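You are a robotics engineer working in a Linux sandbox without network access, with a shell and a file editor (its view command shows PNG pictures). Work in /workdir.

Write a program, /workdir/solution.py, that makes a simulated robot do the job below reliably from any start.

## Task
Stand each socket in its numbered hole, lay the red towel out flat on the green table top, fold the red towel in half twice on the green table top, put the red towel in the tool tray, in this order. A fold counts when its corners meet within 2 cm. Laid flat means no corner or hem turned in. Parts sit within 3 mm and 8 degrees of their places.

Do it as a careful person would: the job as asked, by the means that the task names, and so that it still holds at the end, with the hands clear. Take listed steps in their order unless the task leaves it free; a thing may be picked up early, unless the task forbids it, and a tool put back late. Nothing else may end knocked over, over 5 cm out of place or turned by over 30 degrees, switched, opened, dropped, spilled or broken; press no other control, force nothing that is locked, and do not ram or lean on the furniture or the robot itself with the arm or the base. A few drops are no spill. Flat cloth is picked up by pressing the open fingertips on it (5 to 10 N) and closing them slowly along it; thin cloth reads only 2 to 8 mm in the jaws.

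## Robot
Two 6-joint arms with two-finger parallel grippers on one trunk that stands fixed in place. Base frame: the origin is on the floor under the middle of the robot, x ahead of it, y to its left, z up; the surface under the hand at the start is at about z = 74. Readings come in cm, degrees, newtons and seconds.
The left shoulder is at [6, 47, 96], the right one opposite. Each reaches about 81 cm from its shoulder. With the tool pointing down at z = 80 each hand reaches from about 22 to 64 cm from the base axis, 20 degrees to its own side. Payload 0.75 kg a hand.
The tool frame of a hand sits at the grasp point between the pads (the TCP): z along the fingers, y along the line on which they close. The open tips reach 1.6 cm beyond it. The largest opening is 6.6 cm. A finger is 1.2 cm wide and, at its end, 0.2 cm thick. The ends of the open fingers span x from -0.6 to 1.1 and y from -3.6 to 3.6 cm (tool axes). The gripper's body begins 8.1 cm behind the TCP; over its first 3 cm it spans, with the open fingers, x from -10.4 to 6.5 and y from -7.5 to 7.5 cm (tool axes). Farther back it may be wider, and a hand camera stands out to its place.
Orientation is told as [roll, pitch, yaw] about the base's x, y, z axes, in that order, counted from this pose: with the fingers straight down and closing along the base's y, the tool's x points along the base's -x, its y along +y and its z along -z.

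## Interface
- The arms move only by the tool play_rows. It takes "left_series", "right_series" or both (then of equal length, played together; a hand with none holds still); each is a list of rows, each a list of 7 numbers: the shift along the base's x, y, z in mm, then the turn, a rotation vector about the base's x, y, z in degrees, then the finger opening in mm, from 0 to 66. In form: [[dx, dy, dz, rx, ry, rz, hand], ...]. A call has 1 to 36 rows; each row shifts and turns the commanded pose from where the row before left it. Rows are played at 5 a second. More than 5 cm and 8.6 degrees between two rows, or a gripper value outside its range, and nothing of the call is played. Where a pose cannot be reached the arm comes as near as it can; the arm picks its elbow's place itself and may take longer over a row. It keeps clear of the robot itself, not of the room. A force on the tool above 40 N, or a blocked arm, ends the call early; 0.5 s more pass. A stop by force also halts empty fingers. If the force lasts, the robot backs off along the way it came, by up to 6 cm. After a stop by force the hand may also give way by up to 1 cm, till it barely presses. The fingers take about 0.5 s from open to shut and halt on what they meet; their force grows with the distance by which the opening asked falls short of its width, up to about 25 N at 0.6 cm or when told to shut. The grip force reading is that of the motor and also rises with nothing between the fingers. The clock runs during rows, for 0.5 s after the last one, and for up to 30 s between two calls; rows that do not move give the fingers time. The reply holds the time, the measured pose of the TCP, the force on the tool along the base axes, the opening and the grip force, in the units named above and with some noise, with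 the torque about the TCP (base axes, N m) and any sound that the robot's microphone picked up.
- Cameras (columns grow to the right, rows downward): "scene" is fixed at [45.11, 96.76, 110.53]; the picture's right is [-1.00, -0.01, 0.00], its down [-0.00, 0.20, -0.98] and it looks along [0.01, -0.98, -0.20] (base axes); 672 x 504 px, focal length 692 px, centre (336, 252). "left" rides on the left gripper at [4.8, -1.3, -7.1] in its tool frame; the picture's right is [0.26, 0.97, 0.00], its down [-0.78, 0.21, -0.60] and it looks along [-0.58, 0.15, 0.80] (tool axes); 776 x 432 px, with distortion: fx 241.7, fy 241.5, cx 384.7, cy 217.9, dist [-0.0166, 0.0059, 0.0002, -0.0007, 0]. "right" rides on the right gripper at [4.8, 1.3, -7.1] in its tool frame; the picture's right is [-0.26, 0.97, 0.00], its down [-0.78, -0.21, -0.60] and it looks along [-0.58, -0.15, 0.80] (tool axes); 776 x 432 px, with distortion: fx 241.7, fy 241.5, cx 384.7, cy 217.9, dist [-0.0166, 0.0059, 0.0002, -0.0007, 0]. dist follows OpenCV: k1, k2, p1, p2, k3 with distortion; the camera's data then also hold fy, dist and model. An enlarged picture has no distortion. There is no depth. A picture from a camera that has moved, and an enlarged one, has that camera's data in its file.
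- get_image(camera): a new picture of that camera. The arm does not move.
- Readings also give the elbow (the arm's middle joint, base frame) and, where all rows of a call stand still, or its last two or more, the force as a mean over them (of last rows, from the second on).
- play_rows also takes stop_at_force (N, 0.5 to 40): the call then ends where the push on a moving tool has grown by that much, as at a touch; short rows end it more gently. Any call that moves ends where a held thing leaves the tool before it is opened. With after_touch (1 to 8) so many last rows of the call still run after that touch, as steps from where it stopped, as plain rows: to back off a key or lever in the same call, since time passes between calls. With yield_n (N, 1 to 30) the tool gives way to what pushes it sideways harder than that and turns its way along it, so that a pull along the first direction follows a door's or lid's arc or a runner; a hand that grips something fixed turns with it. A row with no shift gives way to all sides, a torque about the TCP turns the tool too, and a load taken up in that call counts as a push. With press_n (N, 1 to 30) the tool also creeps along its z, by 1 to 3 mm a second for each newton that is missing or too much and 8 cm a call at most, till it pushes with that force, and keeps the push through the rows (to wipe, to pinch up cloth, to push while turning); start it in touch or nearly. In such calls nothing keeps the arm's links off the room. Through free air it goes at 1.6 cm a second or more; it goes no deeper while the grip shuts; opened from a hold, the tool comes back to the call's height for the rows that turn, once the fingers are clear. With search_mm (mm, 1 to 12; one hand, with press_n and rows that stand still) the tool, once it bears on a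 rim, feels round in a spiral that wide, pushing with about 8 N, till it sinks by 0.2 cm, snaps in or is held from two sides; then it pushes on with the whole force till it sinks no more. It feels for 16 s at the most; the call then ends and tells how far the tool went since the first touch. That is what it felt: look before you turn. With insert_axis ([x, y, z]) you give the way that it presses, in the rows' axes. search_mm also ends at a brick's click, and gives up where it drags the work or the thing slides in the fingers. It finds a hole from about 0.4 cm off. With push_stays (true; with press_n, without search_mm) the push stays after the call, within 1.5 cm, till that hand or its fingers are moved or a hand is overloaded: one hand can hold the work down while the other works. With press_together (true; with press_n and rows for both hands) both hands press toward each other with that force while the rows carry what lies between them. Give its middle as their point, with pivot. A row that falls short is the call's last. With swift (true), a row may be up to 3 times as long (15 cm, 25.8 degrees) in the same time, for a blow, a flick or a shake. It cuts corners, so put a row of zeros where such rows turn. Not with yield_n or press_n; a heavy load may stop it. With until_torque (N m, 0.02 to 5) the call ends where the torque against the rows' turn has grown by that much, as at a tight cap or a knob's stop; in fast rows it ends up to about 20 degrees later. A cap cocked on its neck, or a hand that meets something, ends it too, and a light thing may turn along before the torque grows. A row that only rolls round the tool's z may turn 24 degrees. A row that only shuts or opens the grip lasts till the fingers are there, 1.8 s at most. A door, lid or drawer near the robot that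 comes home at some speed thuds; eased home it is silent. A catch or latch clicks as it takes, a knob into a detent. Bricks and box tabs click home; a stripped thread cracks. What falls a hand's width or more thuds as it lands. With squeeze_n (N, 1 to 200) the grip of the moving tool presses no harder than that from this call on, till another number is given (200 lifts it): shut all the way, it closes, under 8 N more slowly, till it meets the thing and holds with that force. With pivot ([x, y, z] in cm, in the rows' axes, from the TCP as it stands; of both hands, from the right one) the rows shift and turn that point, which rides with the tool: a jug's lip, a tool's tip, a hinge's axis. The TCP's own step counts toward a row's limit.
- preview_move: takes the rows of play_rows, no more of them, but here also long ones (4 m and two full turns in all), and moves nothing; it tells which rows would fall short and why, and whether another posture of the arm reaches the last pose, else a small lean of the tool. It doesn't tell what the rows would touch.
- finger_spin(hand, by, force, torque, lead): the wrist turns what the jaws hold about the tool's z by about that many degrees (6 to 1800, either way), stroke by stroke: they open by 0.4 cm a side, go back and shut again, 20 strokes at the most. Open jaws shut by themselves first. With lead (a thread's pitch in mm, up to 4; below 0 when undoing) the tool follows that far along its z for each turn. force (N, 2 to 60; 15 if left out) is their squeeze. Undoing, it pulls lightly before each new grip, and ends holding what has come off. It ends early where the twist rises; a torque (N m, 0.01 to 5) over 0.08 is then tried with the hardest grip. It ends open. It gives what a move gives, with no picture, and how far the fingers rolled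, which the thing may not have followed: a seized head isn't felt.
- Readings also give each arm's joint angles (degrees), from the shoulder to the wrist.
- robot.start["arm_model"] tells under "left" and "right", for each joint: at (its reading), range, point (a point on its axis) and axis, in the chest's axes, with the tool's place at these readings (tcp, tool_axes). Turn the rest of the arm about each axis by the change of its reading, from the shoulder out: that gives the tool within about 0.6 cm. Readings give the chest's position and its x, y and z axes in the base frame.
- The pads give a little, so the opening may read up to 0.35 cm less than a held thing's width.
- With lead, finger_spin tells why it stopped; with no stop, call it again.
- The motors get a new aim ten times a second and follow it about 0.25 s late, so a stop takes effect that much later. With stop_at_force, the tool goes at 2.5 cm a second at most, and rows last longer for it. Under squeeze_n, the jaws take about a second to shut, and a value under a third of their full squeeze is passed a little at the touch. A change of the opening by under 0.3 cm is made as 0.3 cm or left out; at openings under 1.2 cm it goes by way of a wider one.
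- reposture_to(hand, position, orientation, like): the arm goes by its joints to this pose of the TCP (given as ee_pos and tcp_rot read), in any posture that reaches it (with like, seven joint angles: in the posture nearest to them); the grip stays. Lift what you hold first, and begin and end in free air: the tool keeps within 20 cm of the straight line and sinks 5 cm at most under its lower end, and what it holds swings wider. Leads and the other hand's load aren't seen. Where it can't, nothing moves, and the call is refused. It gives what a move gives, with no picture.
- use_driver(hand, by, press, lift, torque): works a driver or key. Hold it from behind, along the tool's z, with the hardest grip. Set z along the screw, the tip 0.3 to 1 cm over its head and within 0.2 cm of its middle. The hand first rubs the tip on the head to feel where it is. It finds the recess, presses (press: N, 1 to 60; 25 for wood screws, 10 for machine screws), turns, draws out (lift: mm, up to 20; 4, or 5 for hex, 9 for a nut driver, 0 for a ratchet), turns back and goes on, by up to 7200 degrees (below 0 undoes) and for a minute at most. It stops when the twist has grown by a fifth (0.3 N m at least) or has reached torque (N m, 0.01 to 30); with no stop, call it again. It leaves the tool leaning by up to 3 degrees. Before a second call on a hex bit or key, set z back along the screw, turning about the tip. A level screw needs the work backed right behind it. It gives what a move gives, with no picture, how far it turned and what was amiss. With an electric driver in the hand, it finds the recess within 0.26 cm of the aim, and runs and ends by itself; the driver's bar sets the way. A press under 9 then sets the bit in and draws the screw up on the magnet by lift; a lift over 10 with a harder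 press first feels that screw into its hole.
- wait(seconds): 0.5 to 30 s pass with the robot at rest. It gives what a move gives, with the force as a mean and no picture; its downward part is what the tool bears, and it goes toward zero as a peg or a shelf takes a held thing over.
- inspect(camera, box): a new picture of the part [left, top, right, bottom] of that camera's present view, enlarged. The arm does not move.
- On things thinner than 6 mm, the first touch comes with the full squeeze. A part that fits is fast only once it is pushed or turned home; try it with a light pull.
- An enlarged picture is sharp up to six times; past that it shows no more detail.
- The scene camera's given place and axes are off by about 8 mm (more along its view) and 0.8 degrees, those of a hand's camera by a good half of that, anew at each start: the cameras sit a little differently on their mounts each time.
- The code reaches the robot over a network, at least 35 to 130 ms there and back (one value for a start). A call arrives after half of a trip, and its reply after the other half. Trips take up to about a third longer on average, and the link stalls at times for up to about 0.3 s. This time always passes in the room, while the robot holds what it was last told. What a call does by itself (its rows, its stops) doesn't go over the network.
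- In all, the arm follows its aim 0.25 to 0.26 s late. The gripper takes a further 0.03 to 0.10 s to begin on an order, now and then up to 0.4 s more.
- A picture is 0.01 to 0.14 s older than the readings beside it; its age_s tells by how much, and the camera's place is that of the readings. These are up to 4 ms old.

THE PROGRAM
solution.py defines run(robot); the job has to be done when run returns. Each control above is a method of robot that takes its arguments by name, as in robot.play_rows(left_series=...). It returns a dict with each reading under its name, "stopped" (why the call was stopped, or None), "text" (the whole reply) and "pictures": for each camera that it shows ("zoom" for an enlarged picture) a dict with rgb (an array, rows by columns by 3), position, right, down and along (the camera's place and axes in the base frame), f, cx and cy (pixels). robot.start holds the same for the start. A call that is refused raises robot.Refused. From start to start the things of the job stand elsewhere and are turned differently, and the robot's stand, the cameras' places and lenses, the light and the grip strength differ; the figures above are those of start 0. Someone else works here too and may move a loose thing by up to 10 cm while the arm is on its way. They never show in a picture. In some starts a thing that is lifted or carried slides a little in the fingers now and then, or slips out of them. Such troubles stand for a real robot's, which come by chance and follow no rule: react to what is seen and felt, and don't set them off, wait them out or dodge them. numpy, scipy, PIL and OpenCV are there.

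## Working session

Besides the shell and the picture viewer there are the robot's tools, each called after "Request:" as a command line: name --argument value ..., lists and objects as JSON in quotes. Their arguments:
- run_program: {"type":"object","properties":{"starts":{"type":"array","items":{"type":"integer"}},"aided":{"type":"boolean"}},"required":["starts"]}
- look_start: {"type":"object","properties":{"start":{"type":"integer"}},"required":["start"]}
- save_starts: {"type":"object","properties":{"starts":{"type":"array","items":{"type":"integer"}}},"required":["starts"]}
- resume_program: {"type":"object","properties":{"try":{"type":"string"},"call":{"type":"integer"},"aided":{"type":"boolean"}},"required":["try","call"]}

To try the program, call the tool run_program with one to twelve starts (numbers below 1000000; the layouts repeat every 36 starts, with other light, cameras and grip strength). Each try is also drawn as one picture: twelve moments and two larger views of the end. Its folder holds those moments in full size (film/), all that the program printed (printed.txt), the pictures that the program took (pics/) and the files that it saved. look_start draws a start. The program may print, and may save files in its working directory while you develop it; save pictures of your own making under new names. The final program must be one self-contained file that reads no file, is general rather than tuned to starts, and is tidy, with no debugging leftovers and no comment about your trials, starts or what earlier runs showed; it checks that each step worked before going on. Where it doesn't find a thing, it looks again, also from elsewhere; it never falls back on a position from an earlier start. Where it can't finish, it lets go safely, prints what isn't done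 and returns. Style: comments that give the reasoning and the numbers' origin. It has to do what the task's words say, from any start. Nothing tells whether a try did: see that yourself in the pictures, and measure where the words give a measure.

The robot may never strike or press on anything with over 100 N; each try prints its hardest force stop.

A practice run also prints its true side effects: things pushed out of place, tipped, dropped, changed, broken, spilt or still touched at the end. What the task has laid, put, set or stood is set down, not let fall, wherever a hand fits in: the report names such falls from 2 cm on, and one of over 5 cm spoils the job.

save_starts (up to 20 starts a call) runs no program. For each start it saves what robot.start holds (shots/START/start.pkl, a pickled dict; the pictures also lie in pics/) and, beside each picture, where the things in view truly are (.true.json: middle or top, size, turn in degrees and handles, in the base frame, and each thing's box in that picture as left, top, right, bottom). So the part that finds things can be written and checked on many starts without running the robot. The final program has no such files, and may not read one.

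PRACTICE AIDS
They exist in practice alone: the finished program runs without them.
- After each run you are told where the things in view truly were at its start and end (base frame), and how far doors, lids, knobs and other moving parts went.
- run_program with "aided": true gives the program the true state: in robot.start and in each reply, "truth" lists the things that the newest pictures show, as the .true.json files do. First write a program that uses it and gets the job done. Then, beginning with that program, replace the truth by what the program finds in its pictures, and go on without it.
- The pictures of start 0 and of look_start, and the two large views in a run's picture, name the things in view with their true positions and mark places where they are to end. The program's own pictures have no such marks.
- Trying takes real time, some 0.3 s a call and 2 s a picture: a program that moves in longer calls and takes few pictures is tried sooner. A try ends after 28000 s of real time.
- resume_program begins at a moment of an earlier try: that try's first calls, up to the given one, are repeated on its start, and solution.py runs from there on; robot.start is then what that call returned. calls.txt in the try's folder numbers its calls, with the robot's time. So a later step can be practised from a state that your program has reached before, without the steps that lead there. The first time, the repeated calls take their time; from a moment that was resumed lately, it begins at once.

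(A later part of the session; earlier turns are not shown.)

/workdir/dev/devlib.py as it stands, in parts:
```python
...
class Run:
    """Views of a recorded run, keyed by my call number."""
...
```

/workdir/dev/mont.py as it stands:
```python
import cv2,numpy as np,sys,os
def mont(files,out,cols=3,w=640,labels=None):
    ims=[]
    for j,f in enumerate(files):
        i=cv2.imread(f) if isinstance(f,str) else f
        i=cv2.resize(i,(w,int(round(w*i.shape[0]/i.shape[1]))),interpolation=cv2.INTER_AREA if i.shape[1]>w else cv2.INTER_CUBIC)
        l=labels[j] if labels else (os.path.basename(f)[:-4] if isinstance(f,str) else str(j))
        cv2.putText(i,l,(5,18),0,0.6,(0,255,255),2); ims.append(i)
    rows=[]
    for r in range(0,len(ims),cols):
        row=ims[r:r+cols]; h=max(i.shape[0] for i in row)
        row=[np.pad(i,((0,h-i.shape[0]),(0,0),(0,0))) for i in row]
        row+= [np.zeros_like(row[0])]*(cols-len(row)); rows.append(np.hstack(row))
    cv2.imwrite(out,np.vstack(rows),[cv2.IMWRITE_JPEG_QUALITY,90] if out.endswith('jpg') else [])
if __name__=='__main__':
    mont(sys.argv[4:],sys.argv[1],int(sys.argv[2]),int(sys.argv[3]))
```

```bash
cd /workdir/dev && sed -n '/^\[c175 /,/^\[c195 /p' ../runs/028_start114/notes.txt | cut -c1-230; python3 - <<'E'
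from t_out import *
r=Run('028_start114')
for c in (177,179,180,181):
    q=r.log[c][2]
    if 'left_ee_pos' in q: print(c,q['left_ee_pos'],q['left_tcp_rot'],q['left_joint angles'],q['left_elbow'],'|',q['right_ee_pos'],q['right_tcp_rot'])
E
python3 t_seq.py '028_start114' | cut -c250-900
```

```text
[c175 t240 w498] OUTLINE area 981 middle [41.11  4.5 ] [32.86 34.85] [29.88 28.32] 1.47 None
[c175 t240 w498] seen 75.00 [[23.0, 18.2, 69.0], [24.0, -11.0, 69.3], [59.5, -8.4, 74.1], [56.8, 20.7, 74.1]] 0.87
[c175 t240 w498] CHOSEN 4.24 [ 24.29 -11.01] 0.23 1 [58.94 -8.05] 0.06 2 best 4.24 hem 1 [0. 0. 1. 0.]
[c179 t247 w507] KEY left hand out of reach, approached as far as the arm can row 4 (row 4: the arm would meet the robot's body; short by 0.8 cm and 1.0 degrees)
[c180 t248 w507] KEY left hand out of reach, approached as far as the arm can row 1 (row 1: the arm would meet the robot's body; short by 0.4 cm and 0.0 degrees)
[c181 t248 w509] KEY left hand out of reach, approached as far as the arm can row 1 (row 1: the arm would meet the robot's body; short by 0.5 cm and 0.0 degrees)
[c183 t252 w513] pinch ('left', -28, 30, 0.0, 0.0, 25.6) ('right', 94, 30, 0.0, 0.0, 23.2) 6.00 [(0.0, 25.6)] [(0.0, 23.2)]
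[c183 t252 w513] pinched 75.00 [[23.0, 18.2, 69.0], [24.0, -11.0, 69.3], [59.5, -8.4, 74.1], [56.8, 20.7, 74.1]] 0.87
[c185 t255 w520] pressed 75.00 [[23.0, 18.1, 68.9], [23.6, -11.3, 69.9], [59.3, -8.3, 74.5], [56.9, 20.8, 74.1]] 0.88
[c186 t256 w524] KEY left hand out of reach, approached as far as the arm can row 3 (row 3: the arm would meet the robot's body; short by 1.0 cm and 0.0 degrees)
[c186 t256 w524] opened 75.40 [[22.4, 17.7, 68.9], [23.8, -11.5, 70.9], [59.7, -8.0, 74.1], [57.1, 20.9, 74.1]] 0.87
[c187 t258 w529] left 74.80 [[23.1, 18.3, 68.6], [23.9, -10.9, 70.0], [59.6, -8.2, 74.1], [57.2, 20.9, 74.1]] 0.86
[c194 t266 w544] OUTLINE area 970 middle [41.2   4.96] [33.09 34.37] [28.9  28.67] 1.60 None
[c194 t266 w544] seen 74.80 [[22.9, 18.2, 68.6], [23.8, -10.9, 70.0], [59.6, -8.2, 74.1], [57.2, 20.9, 74.1]] 0.86
[c194 t266 w544] CHOSEN 2.34 [ 24.2  -10.45] 0.36 1 [58.92 -7.86] 0.10 2 best 2.34 hem 1 [0. 0. 1. 0.]
[c198 t272 w552] KEY left hand out of reach, approached as far as the arm can row 4 (row 4: the arm would meet the robot's body; short by 0.9 cm and 0.0 degrees)
[c199 t273 w553] KEY left hand out of reach, approached as far as the arm can row 1 (row 1: the arm would meet the robot's body; short by 0.4 cm and 0.0 degrees)
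[c200 t274 w554] KEY left hand out of reach, approached as far as the arm can row 2 (row 2: the arm would meet the robot's body; short by 0.6 cm and 0.0 degrees)
[c202 t278 w558] pinch ('left', -24, 30, 0.0, 0.0, 25.5) ('right', 81, 30, 0.0, 0.0, 22.3) 6.00 [(0.0, 25.5)] [(0.0, 22.3)]
[c202 t278 w558] pinched 74.80 [[22.9, 18.2, 68.6], [23.8, -10.9, 70.0], [59.6, -8.2, 74.1], [57.2, 20.9, 74.1]] 0.86
[c203 t279 w559] KEY left hand out of reach, approached as far as the arm can row 3 (row 3: the arm would meet the robot's body; short by 0.9 cm and 0.0 degrees)
[c204 t280 w561] KEY left hand out of reach, approached as far as the arm can row 2 (row 2: the arm would meet the robot's body; short by 0.5 cm and 0.0 degrees)
[c204 t280 w561] pressed 74.80 [[22.9, 18.2, 68.6], [23.8, -10.9, 70.0], [59.6, -8.2, 74.1], [57.2, 20.9, 74.1]] 0.86
[c205 t281 w562] KEY left hand out of reach, approached as far as the arm can row 3 (row 3: the arm would meet the robot's body; short by 0.9 cm and 0.0 degrees)
[c205 t281 w562] opened 74.80 [[22.9, 18.2, 68.6], [23.8, -10.9, 70.0], [59.6, -8.2, 74.1], [57.2, 20.9, 74.1]] 0.86
[c206 t283 w564] left 74.80 [[22.9, 18.2, 68.6], [23.8, -10.9, 70.0], [59.6, -8.2, 74.1], [57.2, 20.9, 74.1]] 0.86
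[c213 t291 w577] OUTLINE area 972 middle [41.2   4.96] [33.14 34.4 ] [28.82 28.74] 1.47 None
[c213 t291 w577] seen 74.80 [[22.9, 18.2, 68.6], [23.8, -10.9, 70.0], [59.6, -8.2, 74.1], [57.2, 20.9, 74.1]] 0.86
[c213 t291 w577] CHOSEN 0.83 [ 24.13 -10.63] 0.54 1 [58.98 -7.9 ] 0.02 2 best 0.83 hem 1 [0. 0. 1. 0.]
[c217 t297 w585] KEY left hand out of reach, approached as far as the arm can row 4 (row 4: the arm would meet the robot's body; short by 0.9 cm and 1.0 degrees)
[c218 t298 w586] KEY left hand out of reach, approached as far as the arm can row 1 (row 1: the arm would meet the robot's body; short by 0.5 cm and 0.0 degrees)
[c219 t298 w587] KEY left hand out of reach, approached as far as the arm can row 1 (row 1: the arm would meet the robot's body; short by 0.3 cm and 0.0 degrees)
[c221 t302 w590] pinch ('left', -23, 30, 0.0, 0.0, 25.5) ('right', 80, 30, 0.0, 0.0, 24.0) 6.00 [(0.0, 25.5)] [(0.0, 24.0)]
[c221 t302 w590] pinched 74.80 [[22.9, 18.2, 68.6], [23.8, -10.9, 70.0], [59.6, -8.2, 74.1], [57.2, 20.9, 74.1]] 0.86
[c222 t303 w591] KEY left hand out of reach, approached as far as the arm can row 3 (row 3: the arm would meet the robot's body; short by 0.9 cm and 0.0 degrees)
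[c223 t304 w593] KEY left hand out of reach, approached as far as the arm can row 2 (row 2: the arm would meet the robot's body; short by 0.6 cm and 0.0 degrees)
[c223 t304 w593] pressed 74.80 [[22.9, 18.2, 68.6], [23.8, -10.9, 70.0], [59.6, -8.2, 74.1], [57.2, 20.9, 74.1]] 0.86
[c224 t305 w594] KEY left hand out of reach, approached as far as the arm can row 4 (row 4: the arm would meet the robot's body; short by 0.6 cm and 0.0 degrees)
[c224 t305 w594] opened 74.80 [[22.9, 18.2, 68.6], [23.8, -10.9, 70.0], [59.6, -8.2, 74.1], [57.2, 20.9, 74.1]] 0.86
[c225 t307 w596] left 74.80 [[22.9, 18.2, 68.6], [23.8, -10.9, 70.0], [59.6, -8.2, 74.1], [57.2, 20.9, 74.1]] 0.86
[c232 t315 w607] OUTLINE area 972 middle [41.17  4.95] [33.03 34.43] [28.87 28.73] 1.35 None
[c232 t315 w607] seen 74.80 [[22.9, 18.2, 68.6], [23.8, -10.9, 70.0], [59.6, -8.2, 74.1], [57.2, 20.9, 74.1]] 0.86
[c232 t315 w607] CHOSEN 0.26 [56.39 21.01] 0.46 3 [24.45 17.44] 1.03 0 best 0.26 hem 3 [0. 0. 1. 0.]
[c240 t327 w633] pinch ('left', -63, 30, 0.3, 0.3, 32.9) ('right', 54, 30, 0.19, 0.19, 33.2) 6.00 [(0.3, 32.9)] [(0.19, 33.2)]
[c240 t327 w633] pinched 76.90 [[26.8, 17.3, 76.2], [24.9, -9.6, 69.1], [59.6, -7.4, 74.1], [51.6, 18.2, 74.1]] 0.77
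[c240 t327 w633] spread False 77 13 131
[c246 t339 w674] eased 22.73 35.44 0.30 0.17
[c246 t339 w674] taut 99.30 [[51.0, -12.3, 89.1], [55.8, -14.1, 74.3], [54.4, 14.5, 74.9], [49.9, 13.8, 95.2]] 0.19
[c247 t342 w688] hanging 102.20 [[71.7, -11.4, 92.9], [72.2, -16.3, 77.4], [74.1, 13.3, 78.9], [71.0, 12.7, 97.8]] 0.16
[c249 t350 w715] down 78.30 [[39.5, -10.9, 74.1], [56.6, -17.3, 74.1], [57.7, 15.6, 74.1], [32.4, 13.7, 74.1]] 0.71
[c251 t352 w725] pressed 77.10 [[40.1, -10.5, 74.1], [56.7, -18.6, 74.1], [58.5, 15.8, 74.1], [32.4, 12.9, 74.1]] 0.75
[c252 t354 w733] opened 75.80 [[32.1, -16.0, 74.2], [50.7, -26.7, 74.1], [58.6, 11.7, 74.1], [29.4, 15.9, 75.1]] 0.90
[c253 t356 w740] left 76.10 [[32.6, -17.0, 74.1], [50.6, -27.0, 74.1], [58.2, 11.4, 74.1], [28.6, 15.1, 74.4]] 0.90
[c260 t365 w754] OUTLINE area 1044 middle [41.07 -4.72] [30.41 24.72] [37.69 39.15] 2.44 None
[c260 t365 w754] seen 76.10 [[32.6, -17.0, 74.1], [50.6, -27.0, 74.1], [58.2, 11.4, 74.1], [28.6, 15.1, 74.4]] 0.90
[c260 t365 w754] CHOSEN 5.53 [ 50.3  -26.58] 0.01 1 [57.44 11.48] 0.14 2 best 5.53 hem 1 [0.  0.  0.6 1. ]
[c268 t376 w780] pinch ('left', -50, 10, 0.21, 0.21, 33.2) ('right', 34, 0, 0.23, 0.23, 32.9) 6.00 [(0.21, 33.2)] [(0.23, 32.9)]
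[c268 t376 w780] pinched 76.70 [[33.1, -17.6, 74.1], [47.4, -21.6, 74.1], [53.4, 7.8, 74.1], [29.7, 15.8, 74.4]] 0.81
[c268 t376 w780] spread True 11 -39 45
[c274 t387 w822] eased 29.73 41.47 0.21 0.23
[c274 t387 w822] taut 101.50 [[39.8, -18.7, 77.2], [43.5, -14.3, 96.8], [44.5, 16.5, 98.3], [39.9, 19.6, 76.6]] 0.21
[c275 t390 w836] hanging 102.70 [[18.7, -19.3, 78.9], [22.0, -14.2, 98.5], [23.1, 16.8, 98.8], [19.1, 19.1, 76.9]] 0.21
[c277 t397 w870] down 78.60 [[27.7, -18.7, 74.4], [52.5, -14.5, 74.4], [53.3, 16.2, 74.3], [28.3, 20.2, 74.3]] 0.90
[c279 t400 w881] pressed 76.40 [[27.1, -18.7, 74.3], [52.2, -14.0, 74.1], [52.5, 15.6, 75.0], [27.8, 20.4, 74.3]] 0.88
[c280 t402 w888] opened 75.20 [[27.8, -17.6, 74.4], [57.1, -17.4, 74.3], [58.3, 22.3, 74.1], [29.2, 21.0, 74.3]] 0.97
[c281 t404 w892] left 74.80 [[28.3, -17.3, 74.3], [57.9, -17.0, 74.5], [58.5, 22.0, 74.5], [29.0, 21.2, 74.3]] 0.98
[c288 t411 w904] OUTLINE area 1138 middle [43.12  2.22] [29.01 28.85] [38.99 39.72] 0.60 0
[c288 t411 w904] seen 74.80 [[28.3, -17.3, 74.3], [57.9, -17.0, 74.5], [58.5, 22.0, 74.5], [29.0, 21.2, 74.3]] 0.98
[c288 t411 w904] FLAT
[c295 t421 w918] find_tray [ 38.3  -48.1    1.57] 1.18
[c295 t421 w918] FOLD1 True
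[c303 t441 w962] pinch ('left', -89, 0, 0.25, 0.25, 33.3) ('right', 90, 0, 0.23, 0.23, 32.8) 7.00 [(0.25, 33.3)] [(0.23, 32.8)]
[c303 t441 w962] pinched 76.70 [[30.2, -17.6, 74.3], [55.6, -17.5, 74.5], [57.1, 21.8, 74.5], [31.4, 21.7, 74.3]] 0.88
[c304 t444 w977] up 90.70 [[42.4, -17.8, 76.2], [43.2, -17.0, 76.2], [45.4, 22.2, 76.0], [43.9, 21.4, 75.8]] 0.11
[c305 t448 w989] hanging 90.60 [[19.9, -26.7, 75.8], [20.8, -25.9, 75.8], [23.1, 13.3, 76.0], [21.5, 12.5, 75.8]] 0.10
[c307 t453 w1014] down 78.00 [[29.7, -26.9, 74.3], [29.8, -26.4, 74.1], [30.9, 13.4, 74.1], [30.1, 12.4, 74.4]] 0.48
[c309 t456 w1022] left 75.50 [[29.7, -26.9, 74.3], [29.8, -26.3, 74.1], [30.8, 13.4, 74.1], [30.0, 12.3, 74.4]] 0.52
[c316 t463 w1034] OUTLINE area 580 middle [36.68 -6.85] [14.63 14.62] [40.25 39.17] 0.91 None
[c316 t463 w1034] seen 75.50 [[29.7, -26.9, 74.3], [29.8, -26.3, 74.1], [30.8, 13.4, 74.1], [30.0, 12.3, 74.4]] 0.52
[c316 t463 w1034] MEET fold1 a [-0.1 -0.6] [-0.8 -1.1] b [ -0.3 -39.2] [ -1.  -39.7] max 40.32 z [74.3 74.1 74.1 74.4]
[c316 t463 w1034] PEEL left [0 1] [32.62 13.24]
[c323 t473 w1057] pinch ('left', 0, 0, 0.19, 0.19, 32.8) 4.00 [(0.19, 32.8)]
[c323 t473 w1057] pinched 77.10 [[29.3, -26.1, 74.3], [29.4, -25.5, 74.1], [31.2, 13.6, 74.1], [31.5, 8.9, 77.1]] 0.51
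[c323 t473 w1057] TRAIL left
[c326 t480 w1084] hanging 105.80 [[35.8, 1.5, 74.3], [36.3, 1.1, 74.1], [44.5, -8.2, 82.5], [41.6, -5.3, 105.7]] 0.21
[c328 t487 w1107] down 79.00 [[37.2, 7.8, 74.3], [37.5, 7.3, 74.1], [46.6, 8.1, 74.5], [42.4, 23.8, 79.0]] 0.42
[c330 t490 w1115] pressed 78.30 [[37.2, 7.8, 74.3], [37.5, 7.3, 74.1], [46.6, 7.9, 74.5], [41.4, 22.6, 76.7]] 0.41
[c331 t492 w1121] opened 78.20 [[37.3, 8.4, 74.2], [37.7, 8.0, 74.1], [47.0, 8.5, 74.4], [44.4, 24.8, 76.4]] 0.42
[c332 t493 w1124] left 78.20 [[37.3, 8.4, 74.3], [37.7, 7.9, 74.1], [47.0, 8.4, 74.5], [44.5, 24.9, 76.0]] 0.42
[c339 t501 w1137] OUTLINE area 474 middle [42.37  7.35] [20.69 20.59] [34.66 17.97] 3.87 None
[c339 t501 w1137] seen 78.20 [[37.3, 8.4, 74.3], [37.7, 7.9, 74.1], [47.0, 8.4, 74.5], [44.5, 24.9, 76.0]] 0.42
[c339 t501 w1137] CHOSEN -0.98 [27.1  -2.35] 0.80 None [43.61 25.4 ] 0.69 3 best -0.98 hem 3 [0. 0. 0. 0.]
[c348 t516 w1175] pinch ('left', 1, 30, 0.27, 0.23, 33.0) ('right', 97, 30, 0.38, 0.3, 32.5) 6.00 [(0.27, 6.7), (0.23, 33.0)] [(0.36, 11.3), (0.3, 32.5)]
[c348 t516 w1175] pinched 77.40 [[39.4, 8.6, 74.3], [39.7, 8.1, 74.1], [47.2, 7.8, 74.3], [44.2, 19.6, 74.3]] 0.34
[c348 t516 w1175] spread False 24 25 122
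[c355 t528 w1218] eased 25.59 37.03 0.23 0.30
[c355 t528 w1218] taut 101.30 [[43.3, -6.0, 93.1], [50.5, -15.0, 85.4], [51.8, 9.7, 79.1], [49.9, 15.2, 96.9]] 0.21
[c356 t531 w1231] hanging 101.50 [[65.7, -7.8, 90.5], [72.3, -13.7, 86.3], [74.1, 9.9, 80.3], [71.1, 14.3, 96.6]] 0.21
[c358 t538 w1256] down 78.50 [[32.7, -2.0, 74.1], [46.8, -15.5, 74.3], [55.2, 10.3, 74.1], [33.7, 15.8, 74.1]] 0.51
[c360 t541 w1266] pressed 76.80 [[35.1, -0.6, 74.1], [47.6, -15.5, 74.5], [56.9, 10.9, 74.1], [34.5, 14.8, 74.1]] 0.51
[c361 t543 w1274] opened 76.40 [[34.5, -1.4, 74.1], [45.6, -16.5, 74.3], [55.3, 8.8, 74.1], [30.2, 21.4, 74.1]] 0.57
[c362 t545 w1281] left 76.90 [[34.7, -2.1, 74.1], [45.3, -16.9, 74.3], [55.1, 8.6, 74.1], [27.0, 17.0, 74.3]] 0.58
[c369 t554 w1295] OUTLINE area 655 middle [39.29 -0.  ] [30.08 19.57] [34.57 28.12] 5.14 None
[c369 t554 w1295] seen 76.90 [[34.7, -2.1, 74.1], [45.3, -16.9, 74.3], [55.1, 8.6, 74.1], [27.0, 17.0, 74.3]] 0.58
[c376 t566 w1324] pinch ('right', 60, 0, 0.27, 0.27, 33.1) 6.00 [(0.27, 33.1)]
[c376 t566 w1324] pinched 76.90 [[34.3, -2.1, 74.1], [41.0, -14.7, 75.2], [55.1, 7.5, 74.1], [27.1, 16.7, 74.3]] 0.54
[c376 t566 w1324] DRAG right [ 40.73 -14.21] [ 45.81 -19.54] None
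[c379 t571 w1345] pressed 76.90 [[38.5, -8.5, 74.1], [47.1, -20.2, 75.1], [57.3, 4.3, 74.1], [28.0, 8.3, 74.5]] 0.54
[c380 t572 w1355] opened 76.80 [[39.8, -9.7, 74.1], [51.1, -22.3, 74.6], [57.3, 5.2, 74.1], [28.1, 6.5, 74.5]] 0.56
[c381 t574 w1361] left 76.90 [[39.8, -9.7, 74.1], [52.0, -22.2, 74.5], [57.2, 5.3, 74.1], [28.1, 6.5, 74.5]] 0.57
[c382 t576 w1363] left 76.90 [[39.8, -9.7, 74.1], [52.0, -22.2, 74.5], [57.2, 5.3, 74.1], [28.1, 6.5, 74.5]] 0.57
[c389 t583 w1375] OUTLINE area 652 middle [43.94 -6.72] [30.01 21.31] [33.9  27.94] 5.71 None
[c389 t583 w1375] seen 76.90 [[39.8, -9.7, 74.1], [52.0, -22.2, 74.5], [57.2, 5.3, 74.1], [28.1, 6.5, 74.5]] 0.57
[c389 t583 w1375] CHOSEN 3.37 [56.8   5.07] 0.17 2 [27.76  6.4 ] 0.45 3 best 3.37 hem 2 [0. 0. 0. 0.]
[c398 t597 w1410] pinch ('left', -91, 30, 0.29, 0.25, 32.9) ('right', 35, 30, 0.29, 0.29, 33.2) 6.00 [(0.29, 8.9), (0.25, 32.9)] [(0.29, 33.1)]
[c398 t597 w1410] pinched 77.00 [[39.2, -9.5, 74.1], [52.2, -21.9, 74.5], [50.5, 5.9, 74.1], [31.5, 1.5, 75.5]] 0.50
[c398 t597 w1410] spread False 77 -14 112
[c403 t606 w1447] eased 19.47 30.40 0.25 0.29
[c403 t606 w1447] taut 100.80 [[40.5, -11.4, 74.1], [60.7, 1.5, 74.6], [48.8, 12.1, 96.0], [48.6, -9.8, 98.0]] 0.21
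[c404 t610 w1460] hanging 111.70 [[64.1, -18.7, 81.3], [68.1, 8.4, 75.8], [66.2, 11.1, 107.2], [67.1, -9.2, 107.4]] 0.12
[c406 t618 w1490] down 77.90 [[55.1, -18.6, 74.1], [66.2, 7.3, 74.6], [31.9, 12.1, 74.5], [31.5, -10.3, 75.4]] 0.71
[c408 t621 w1499] pressed 77.80 [[55.1, -18.6, 74.1], [66.2, 7.3, 74.6], [32.4, 11.1, 74.1], [33.9, -9.4, 75.5]] 0.69
[c409 t623 w1505] opened 77.70 [[55.2, -19.1, 74.1], [66.4, 7.2, 74.6], [34.1, 16.7, 74.3], [24.9, -11.5, 74.1]] 0.81
[c410 t624 w1509] left 77.70 [[55.2, -19.1, 74.1], [66.4, 7.2, 74.6], [30.7, 16.2, 74.1], [25.1, -11.6, 74.5]] 0.84
[c417 t633 w1521] OUTLINE area 974 middle [44.49 -1.11] [37.03 32.35] [29.38 28.05] 1.09 None
[c417 t633 w1521] seen 77.70 [[55.2, -19.1, 74.1], [66.4, 7.2, 74.6], [30.7, 16.2, 74.1], [25.1, -11.6, 74.5]] 0.84
[c417 t633 w1522] CHOSEN 0.46 [ 24.55 -11.6 ] 0.21 3 [30.36 16.05] 0.77 2 best 2.87 hem 2 [0. 0. 1. 0.]
[c426 t649 w1558] pinch ('left', -150, 30, 0.21, 0.21, 33.2) ('right', 98, 30, 0.4, 0.27, 33.3) 6.00 [(0.21, 33.1)] [(0.36, 3.3), (0.27, 33.3)]
[c426 t649 w1558] pinched 77.50 [[55.3, -19.3, 74.1], [66.0, 7.4, 74.5], [34.7, 10.8, 75.6], [30.3, -10.2, 74.4]] 0.77
[c426 t649 w1558] spread False 5 -144 104
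[c431 t658 w1607] eased 20.63 29.74 0.21 0.29
[c431 t658 w1607] taut 100.50 [[54.7, -17.3, 74.1], [63.8, 10.4, 74.6], [49.8, 13.1, 97.8], [48.9, -10.1, 96.7]] 0.32
[c432 t661 w1626] hanging 109.30 [[68.9, -14.5, 76.6], [68.9, 13.0, 76.6], [68.7, 11.8, 106.0], [68.5, -8.8, 105.9]] 0.11
[c434 t669 w1668] down 77.60 [[63.0, -15.6, 74.2], [63.2, 13.7, 74.5], [33.9, 13.4, 74.5], [33.2, -10.6, 74.1]] 0.79
[c436 t672 w1685] pressed 77.10 [[63.0, -15.6, 74.2], [63.2, 13.7, 74.5], [35.0, 11.2, 75.7], [34.4, -9.5, 74.7]] 0.77
[c437 t674 w1697] opened 75.60 [[62.9, -15.5, 74.2], [63.4, 13.6, 74.6], [28.9, 17.8, 74.4], [27.5, -9.7, 74.1]] 0.89
[c438 t676 w1704] left 76.00 [[62.8, -15.5, 74.2], [63.4, 13.6, 74.6], [27.4, 15.8, 74.8], [27.2, -10.9, 74.1]] 0.91
[c445 t684 w1719] OUTLINE area 1045 middle [45.1   0.31] [35.85 36.11] [29.65 29.23] 2.41 None
[c445 t684 w1719] seen 76.00 [[62.8, -15.5, 74.2], [63.4, 13.6, 74.6], [27.4, 15.8, 74.8], [27.2, -10.9, 74.1]] 0.91
[c445 t684 w1719] CHOSEN 3.23 [ 27.1  -10.88] 0.98 3 [ 62.38 -15.13] 0.09 0 best 3.23 hem 3 [0.  0.  1.6 0. ]
[c454 t698 w1759] pinch ('left', -44, 30, 0.36, 0.27, 32.9) ('right', 56, 30, 0.27, 0.21, 32.7) 6.00 [(0.32, 4.8), (0.27, 32.9)] [(0.25, 6.6), (0.21, 32.7)]
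[c454 t698 w1759] pinched 76.50 [[57.2, -14.2, 74.1], [64.1, 13.0, 74.6], [25.6, 15.9, 74.8], [31.5, -6.4, 74.1]] 0.84
[c454 t698 w1759] spread False -77 -122 -21
[c461 t710 w1808] eased 29.06 40.70 0.25 0.21
[c461 t710 w1808] taut 101.50 [[47.4, -14.3, 94.2], [54.1, -12.0, 74.1], [53.7, 24.3, 80.0], [49.9, 16.6, 97.9]] 0.18
[c462 t714 w1821] hanging 100.90 [[68.8, -13.5, 95.8], [72.8, -14.3, 74.8], [72.7, 22.8, 79.5], [71.5, 15.6, 97.3]] 0.15
[c464 t721 w1848] down 78.00 [[30.4, -15.3, 74.1], [59.1, -15.5, 74.5], [55.2, 23.0, 74.7], [33.3, 16.6, 74.3]] 0.88
[c466 t724 w1861] pressed 77.40 [[31.0, -13.7, 74.1], [59.1, -15.7, 74.6], [55.8, 23.1, 74.7], [34.5, 16.2, 74.1]] 0.88
[c467 t726 w1869] opened 76.10 [[30.2, -20.7, 74.1], [58.4, -15.5, 74.5], [55.1, 23.2, 74.7], [27.3, 18.6, 74.1]] 0.95
[c468 t727 w1874] left 75.90 [[30.0, -20.1, 74.1], [58.4, -15.5, 74.6], [54.5, 23.0, 74.7], [26.6, 18.2, 74.1]] 0.96
[c475 t737 w1888] OUTLINE area 1109 middle [42.14  1.84] [28.9  28.54] [38.75 39.03] 1.06 None
[c475 t737 w1888] seen 75.90 [[30.0, -20.1, 74.1], [58.4, -15.5, 74.6], [54.5, 23.0, 74.7], [26.6, 18.2, 74.1]] 0.96
[c475 t737 w1888] CHOSEN 5.26 [ 58.12 -15.38] 0.28 1 [54.04 23.25] 0.18 2 best 5.26 hem 1 [0.   0.   0.96 1.  ]
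[c484 t750 w1923] pinch ('left', -39, 0, 0.27, 0.19, 32.4) ('right', 51, 5, 0.27, 0.21, 32.5) 6.00 [(0.25, 5.6), (0.19, 32.4)] [(0.27, 4.7), (0.21, 32.5)]
[c484 t750 w1923] pinched 76.70 [[30.4, -20.2, 74.1], [53.7, -12.3, 74.1], [51.3, 17.2, 74.1], [27.2, 18.0, 74.4]] 0.85
[c484 t750 w1923] spread True -5 -44 45
[c490 t760 w1962] eased 31.61 42.87 0.19 0.23
[c490 t760 w1962] taut 102.20 [[34.6, -20.4, 78.5], [43.3, -15.5, 97.6], [44.1, 16.4, 98.4], [42.2, 15.6, 74.4]] 0.19
[c491 t763 w1973] hanging 102.80 [[17.9, -21.7, 78.9], [22.3, -15.7, 98.2], [23.1, 16.5, 99.2], [21.6, 15.3, 75.3]] 0.18
[c493 t770 w2000] down 78.80 [[27.8, -20.7, 74.1], [52.6, -15.6, 74.2], [52.9, 16.1, 75.0], [27.1, 17.7, 74.5]] 0.91
[c495 t773 w2014] pressed 76.60 [[27.6, -20.9, 74.1], [52.2, -15.2, 74.1], [52.2, 15.5, 74.0], [27.4, 17.9, 74.4]] 0.87
[c496 t775 w2019] opened 75.50 [[27.9, -18.9, 74.1], [56.9, -18.0, 74.4], [58.0, 21.7, 74.1], [29.1, 19.4, 74.5]] 0.97
[c497 t777 w2022] left 75.10 [[28.7, -18.6, 74.1], [58.0, -17.3, 74.5], [58.0, 21.8, 74.4], [28.9, 19.4, 74.4]] 0.97
[c504 t784 w2032] OUTLINE area 1125 middle [43.08  1.42] [28.87 28.95] [38.78 39.29] 0.60 0
[c504 t784 w2032] seen 75.10 [[28.7, -18.6, 74.1], [58.0, -17.3, 74.5], [58.0, 21.8, 74.4], [28.9, 19.4, 74.4]] 0.97
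[c504 t784 w2032] CHOSEN 3.29 [ 28.58 -18.29] 0.19 0 [28.59 19.47] 0.43 3 best 3.29 hem 3 [0.   1.   0.58 0.6 ]
[c513 t799 w2058] pinch ('left', -128, 0, 0.29, 0.25, 33.4) ('right', 133, 0, 0.25, 0.25, 33.1) 6.00 [(0.29, 11.4), (0.25, 33.4)] [(0.25, 33.6)]
[c513 t799 w2058] pinched 76.60 [[34.4, -12.9, 74.3], [56.8, -17.7, 74.6], [57.7, 21.2, 74.4], [33.8, 15.2, 74.1]] 0.87
[c513 t799 w2058] spread False 1 -127 134
[c518 t808 w2085] eased 28.64 39.29 0.25 0.25
[c518 t808 w2085] taut 101.40 [[50.8, -13.9, 97.8], [53.1, -17.1, 78.6], [53.9, 21.3, 78.3], [49.1, 16.0, 97.9]] 0.24
[c519 t811 w2096] hanging 100.40 [[71.5, -13.3, 97.7], [73.3, -17.4, 79.5], [72.6, 20.4, 78.2], [69.9, 15.4, 96.6]] 0.25
[c521 t817 w2119] down 78.40 [[34.5, -14.7, 74.5], [56.7, -17.7, 74.6], [57.6, 21.1, 74.6], [33.5, 16.1, 75.0]] 0.85
[c523 t820 w2127] pressed 76.50 [[35.7, -12.5, 74.0], [56.7, -17.9, 74.6], [58.5, 21.3, 74.6], [34.7, 15.6, 74.1]] 0.85
[c524 t822 w2132] opened 74.90 [[28.9, -19.0, 74.0], [57.8, -17.4, 74.6], [57.0, 21.6, 74.6], [27.5, 21.0, 74.1]] 0.99
[c525 t824 w2134] left 74.80 [[28.7, -18.8, 74.4], [57.8, -17.4, 74.6], [57.0, 21.6, 74.6], [27.6, 20.2, 74.5]] 0.98
[c532 t832 w2145] OUTLINE area 1153 middle [42.37  1.51] [29.46 29.15] [39.52 39.28] 0.37 0
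[c532 t832 w2145] seen 74.80 [[28.7, -18.8, 74.4], [57.8, -17.4, 74.6], [57.0, 21.6, 74.6], [27.6, 20.2, 74.5]] 0.98
179 [25.59, -7.33, 79.82] [-2.4, -31.1, -26.7] [77.6, 43.9, 0.0, 79.6, -35.9, 39.6, 74.9] [11.41, 22.5, 113.51] | [54.96, -8.59, 79.29] [2.0, -31.7, 91.5]
180 [25.59, -7.36, 79.72] [-2.4, -31.1, -26.7] [77.6, 44.1, 0.0, 79.5, -35.9, 39.5, 75.0] [11.41, 22.4, 113.39] | [54.93, -8.56, 78.86] [2.2, -31.7, 91.6]
181 [25.59, -7.39, 79.72] [-2.5, -31.1, -26.7] [77.6, 44.1, 0.0, 79.5, -35.9, 39.5, 75.0] [11.41, 22.4, 113.39] | [54.88, -8.53, 78.46] [1.9, -31.8, 91.7]
[ -1. -39.7] max 40.32 PEEL left [0 1] [32.62 TRAIL left a474| c339:N3 in s37 a655| c376:DRAGN a652| c389:23 in s30 a974| c417:32 in s29 a1045| c445:30 in s40 a1109| c475:12 out s42 a1125/f0| c504:03 in s39 a1153/f0|
```

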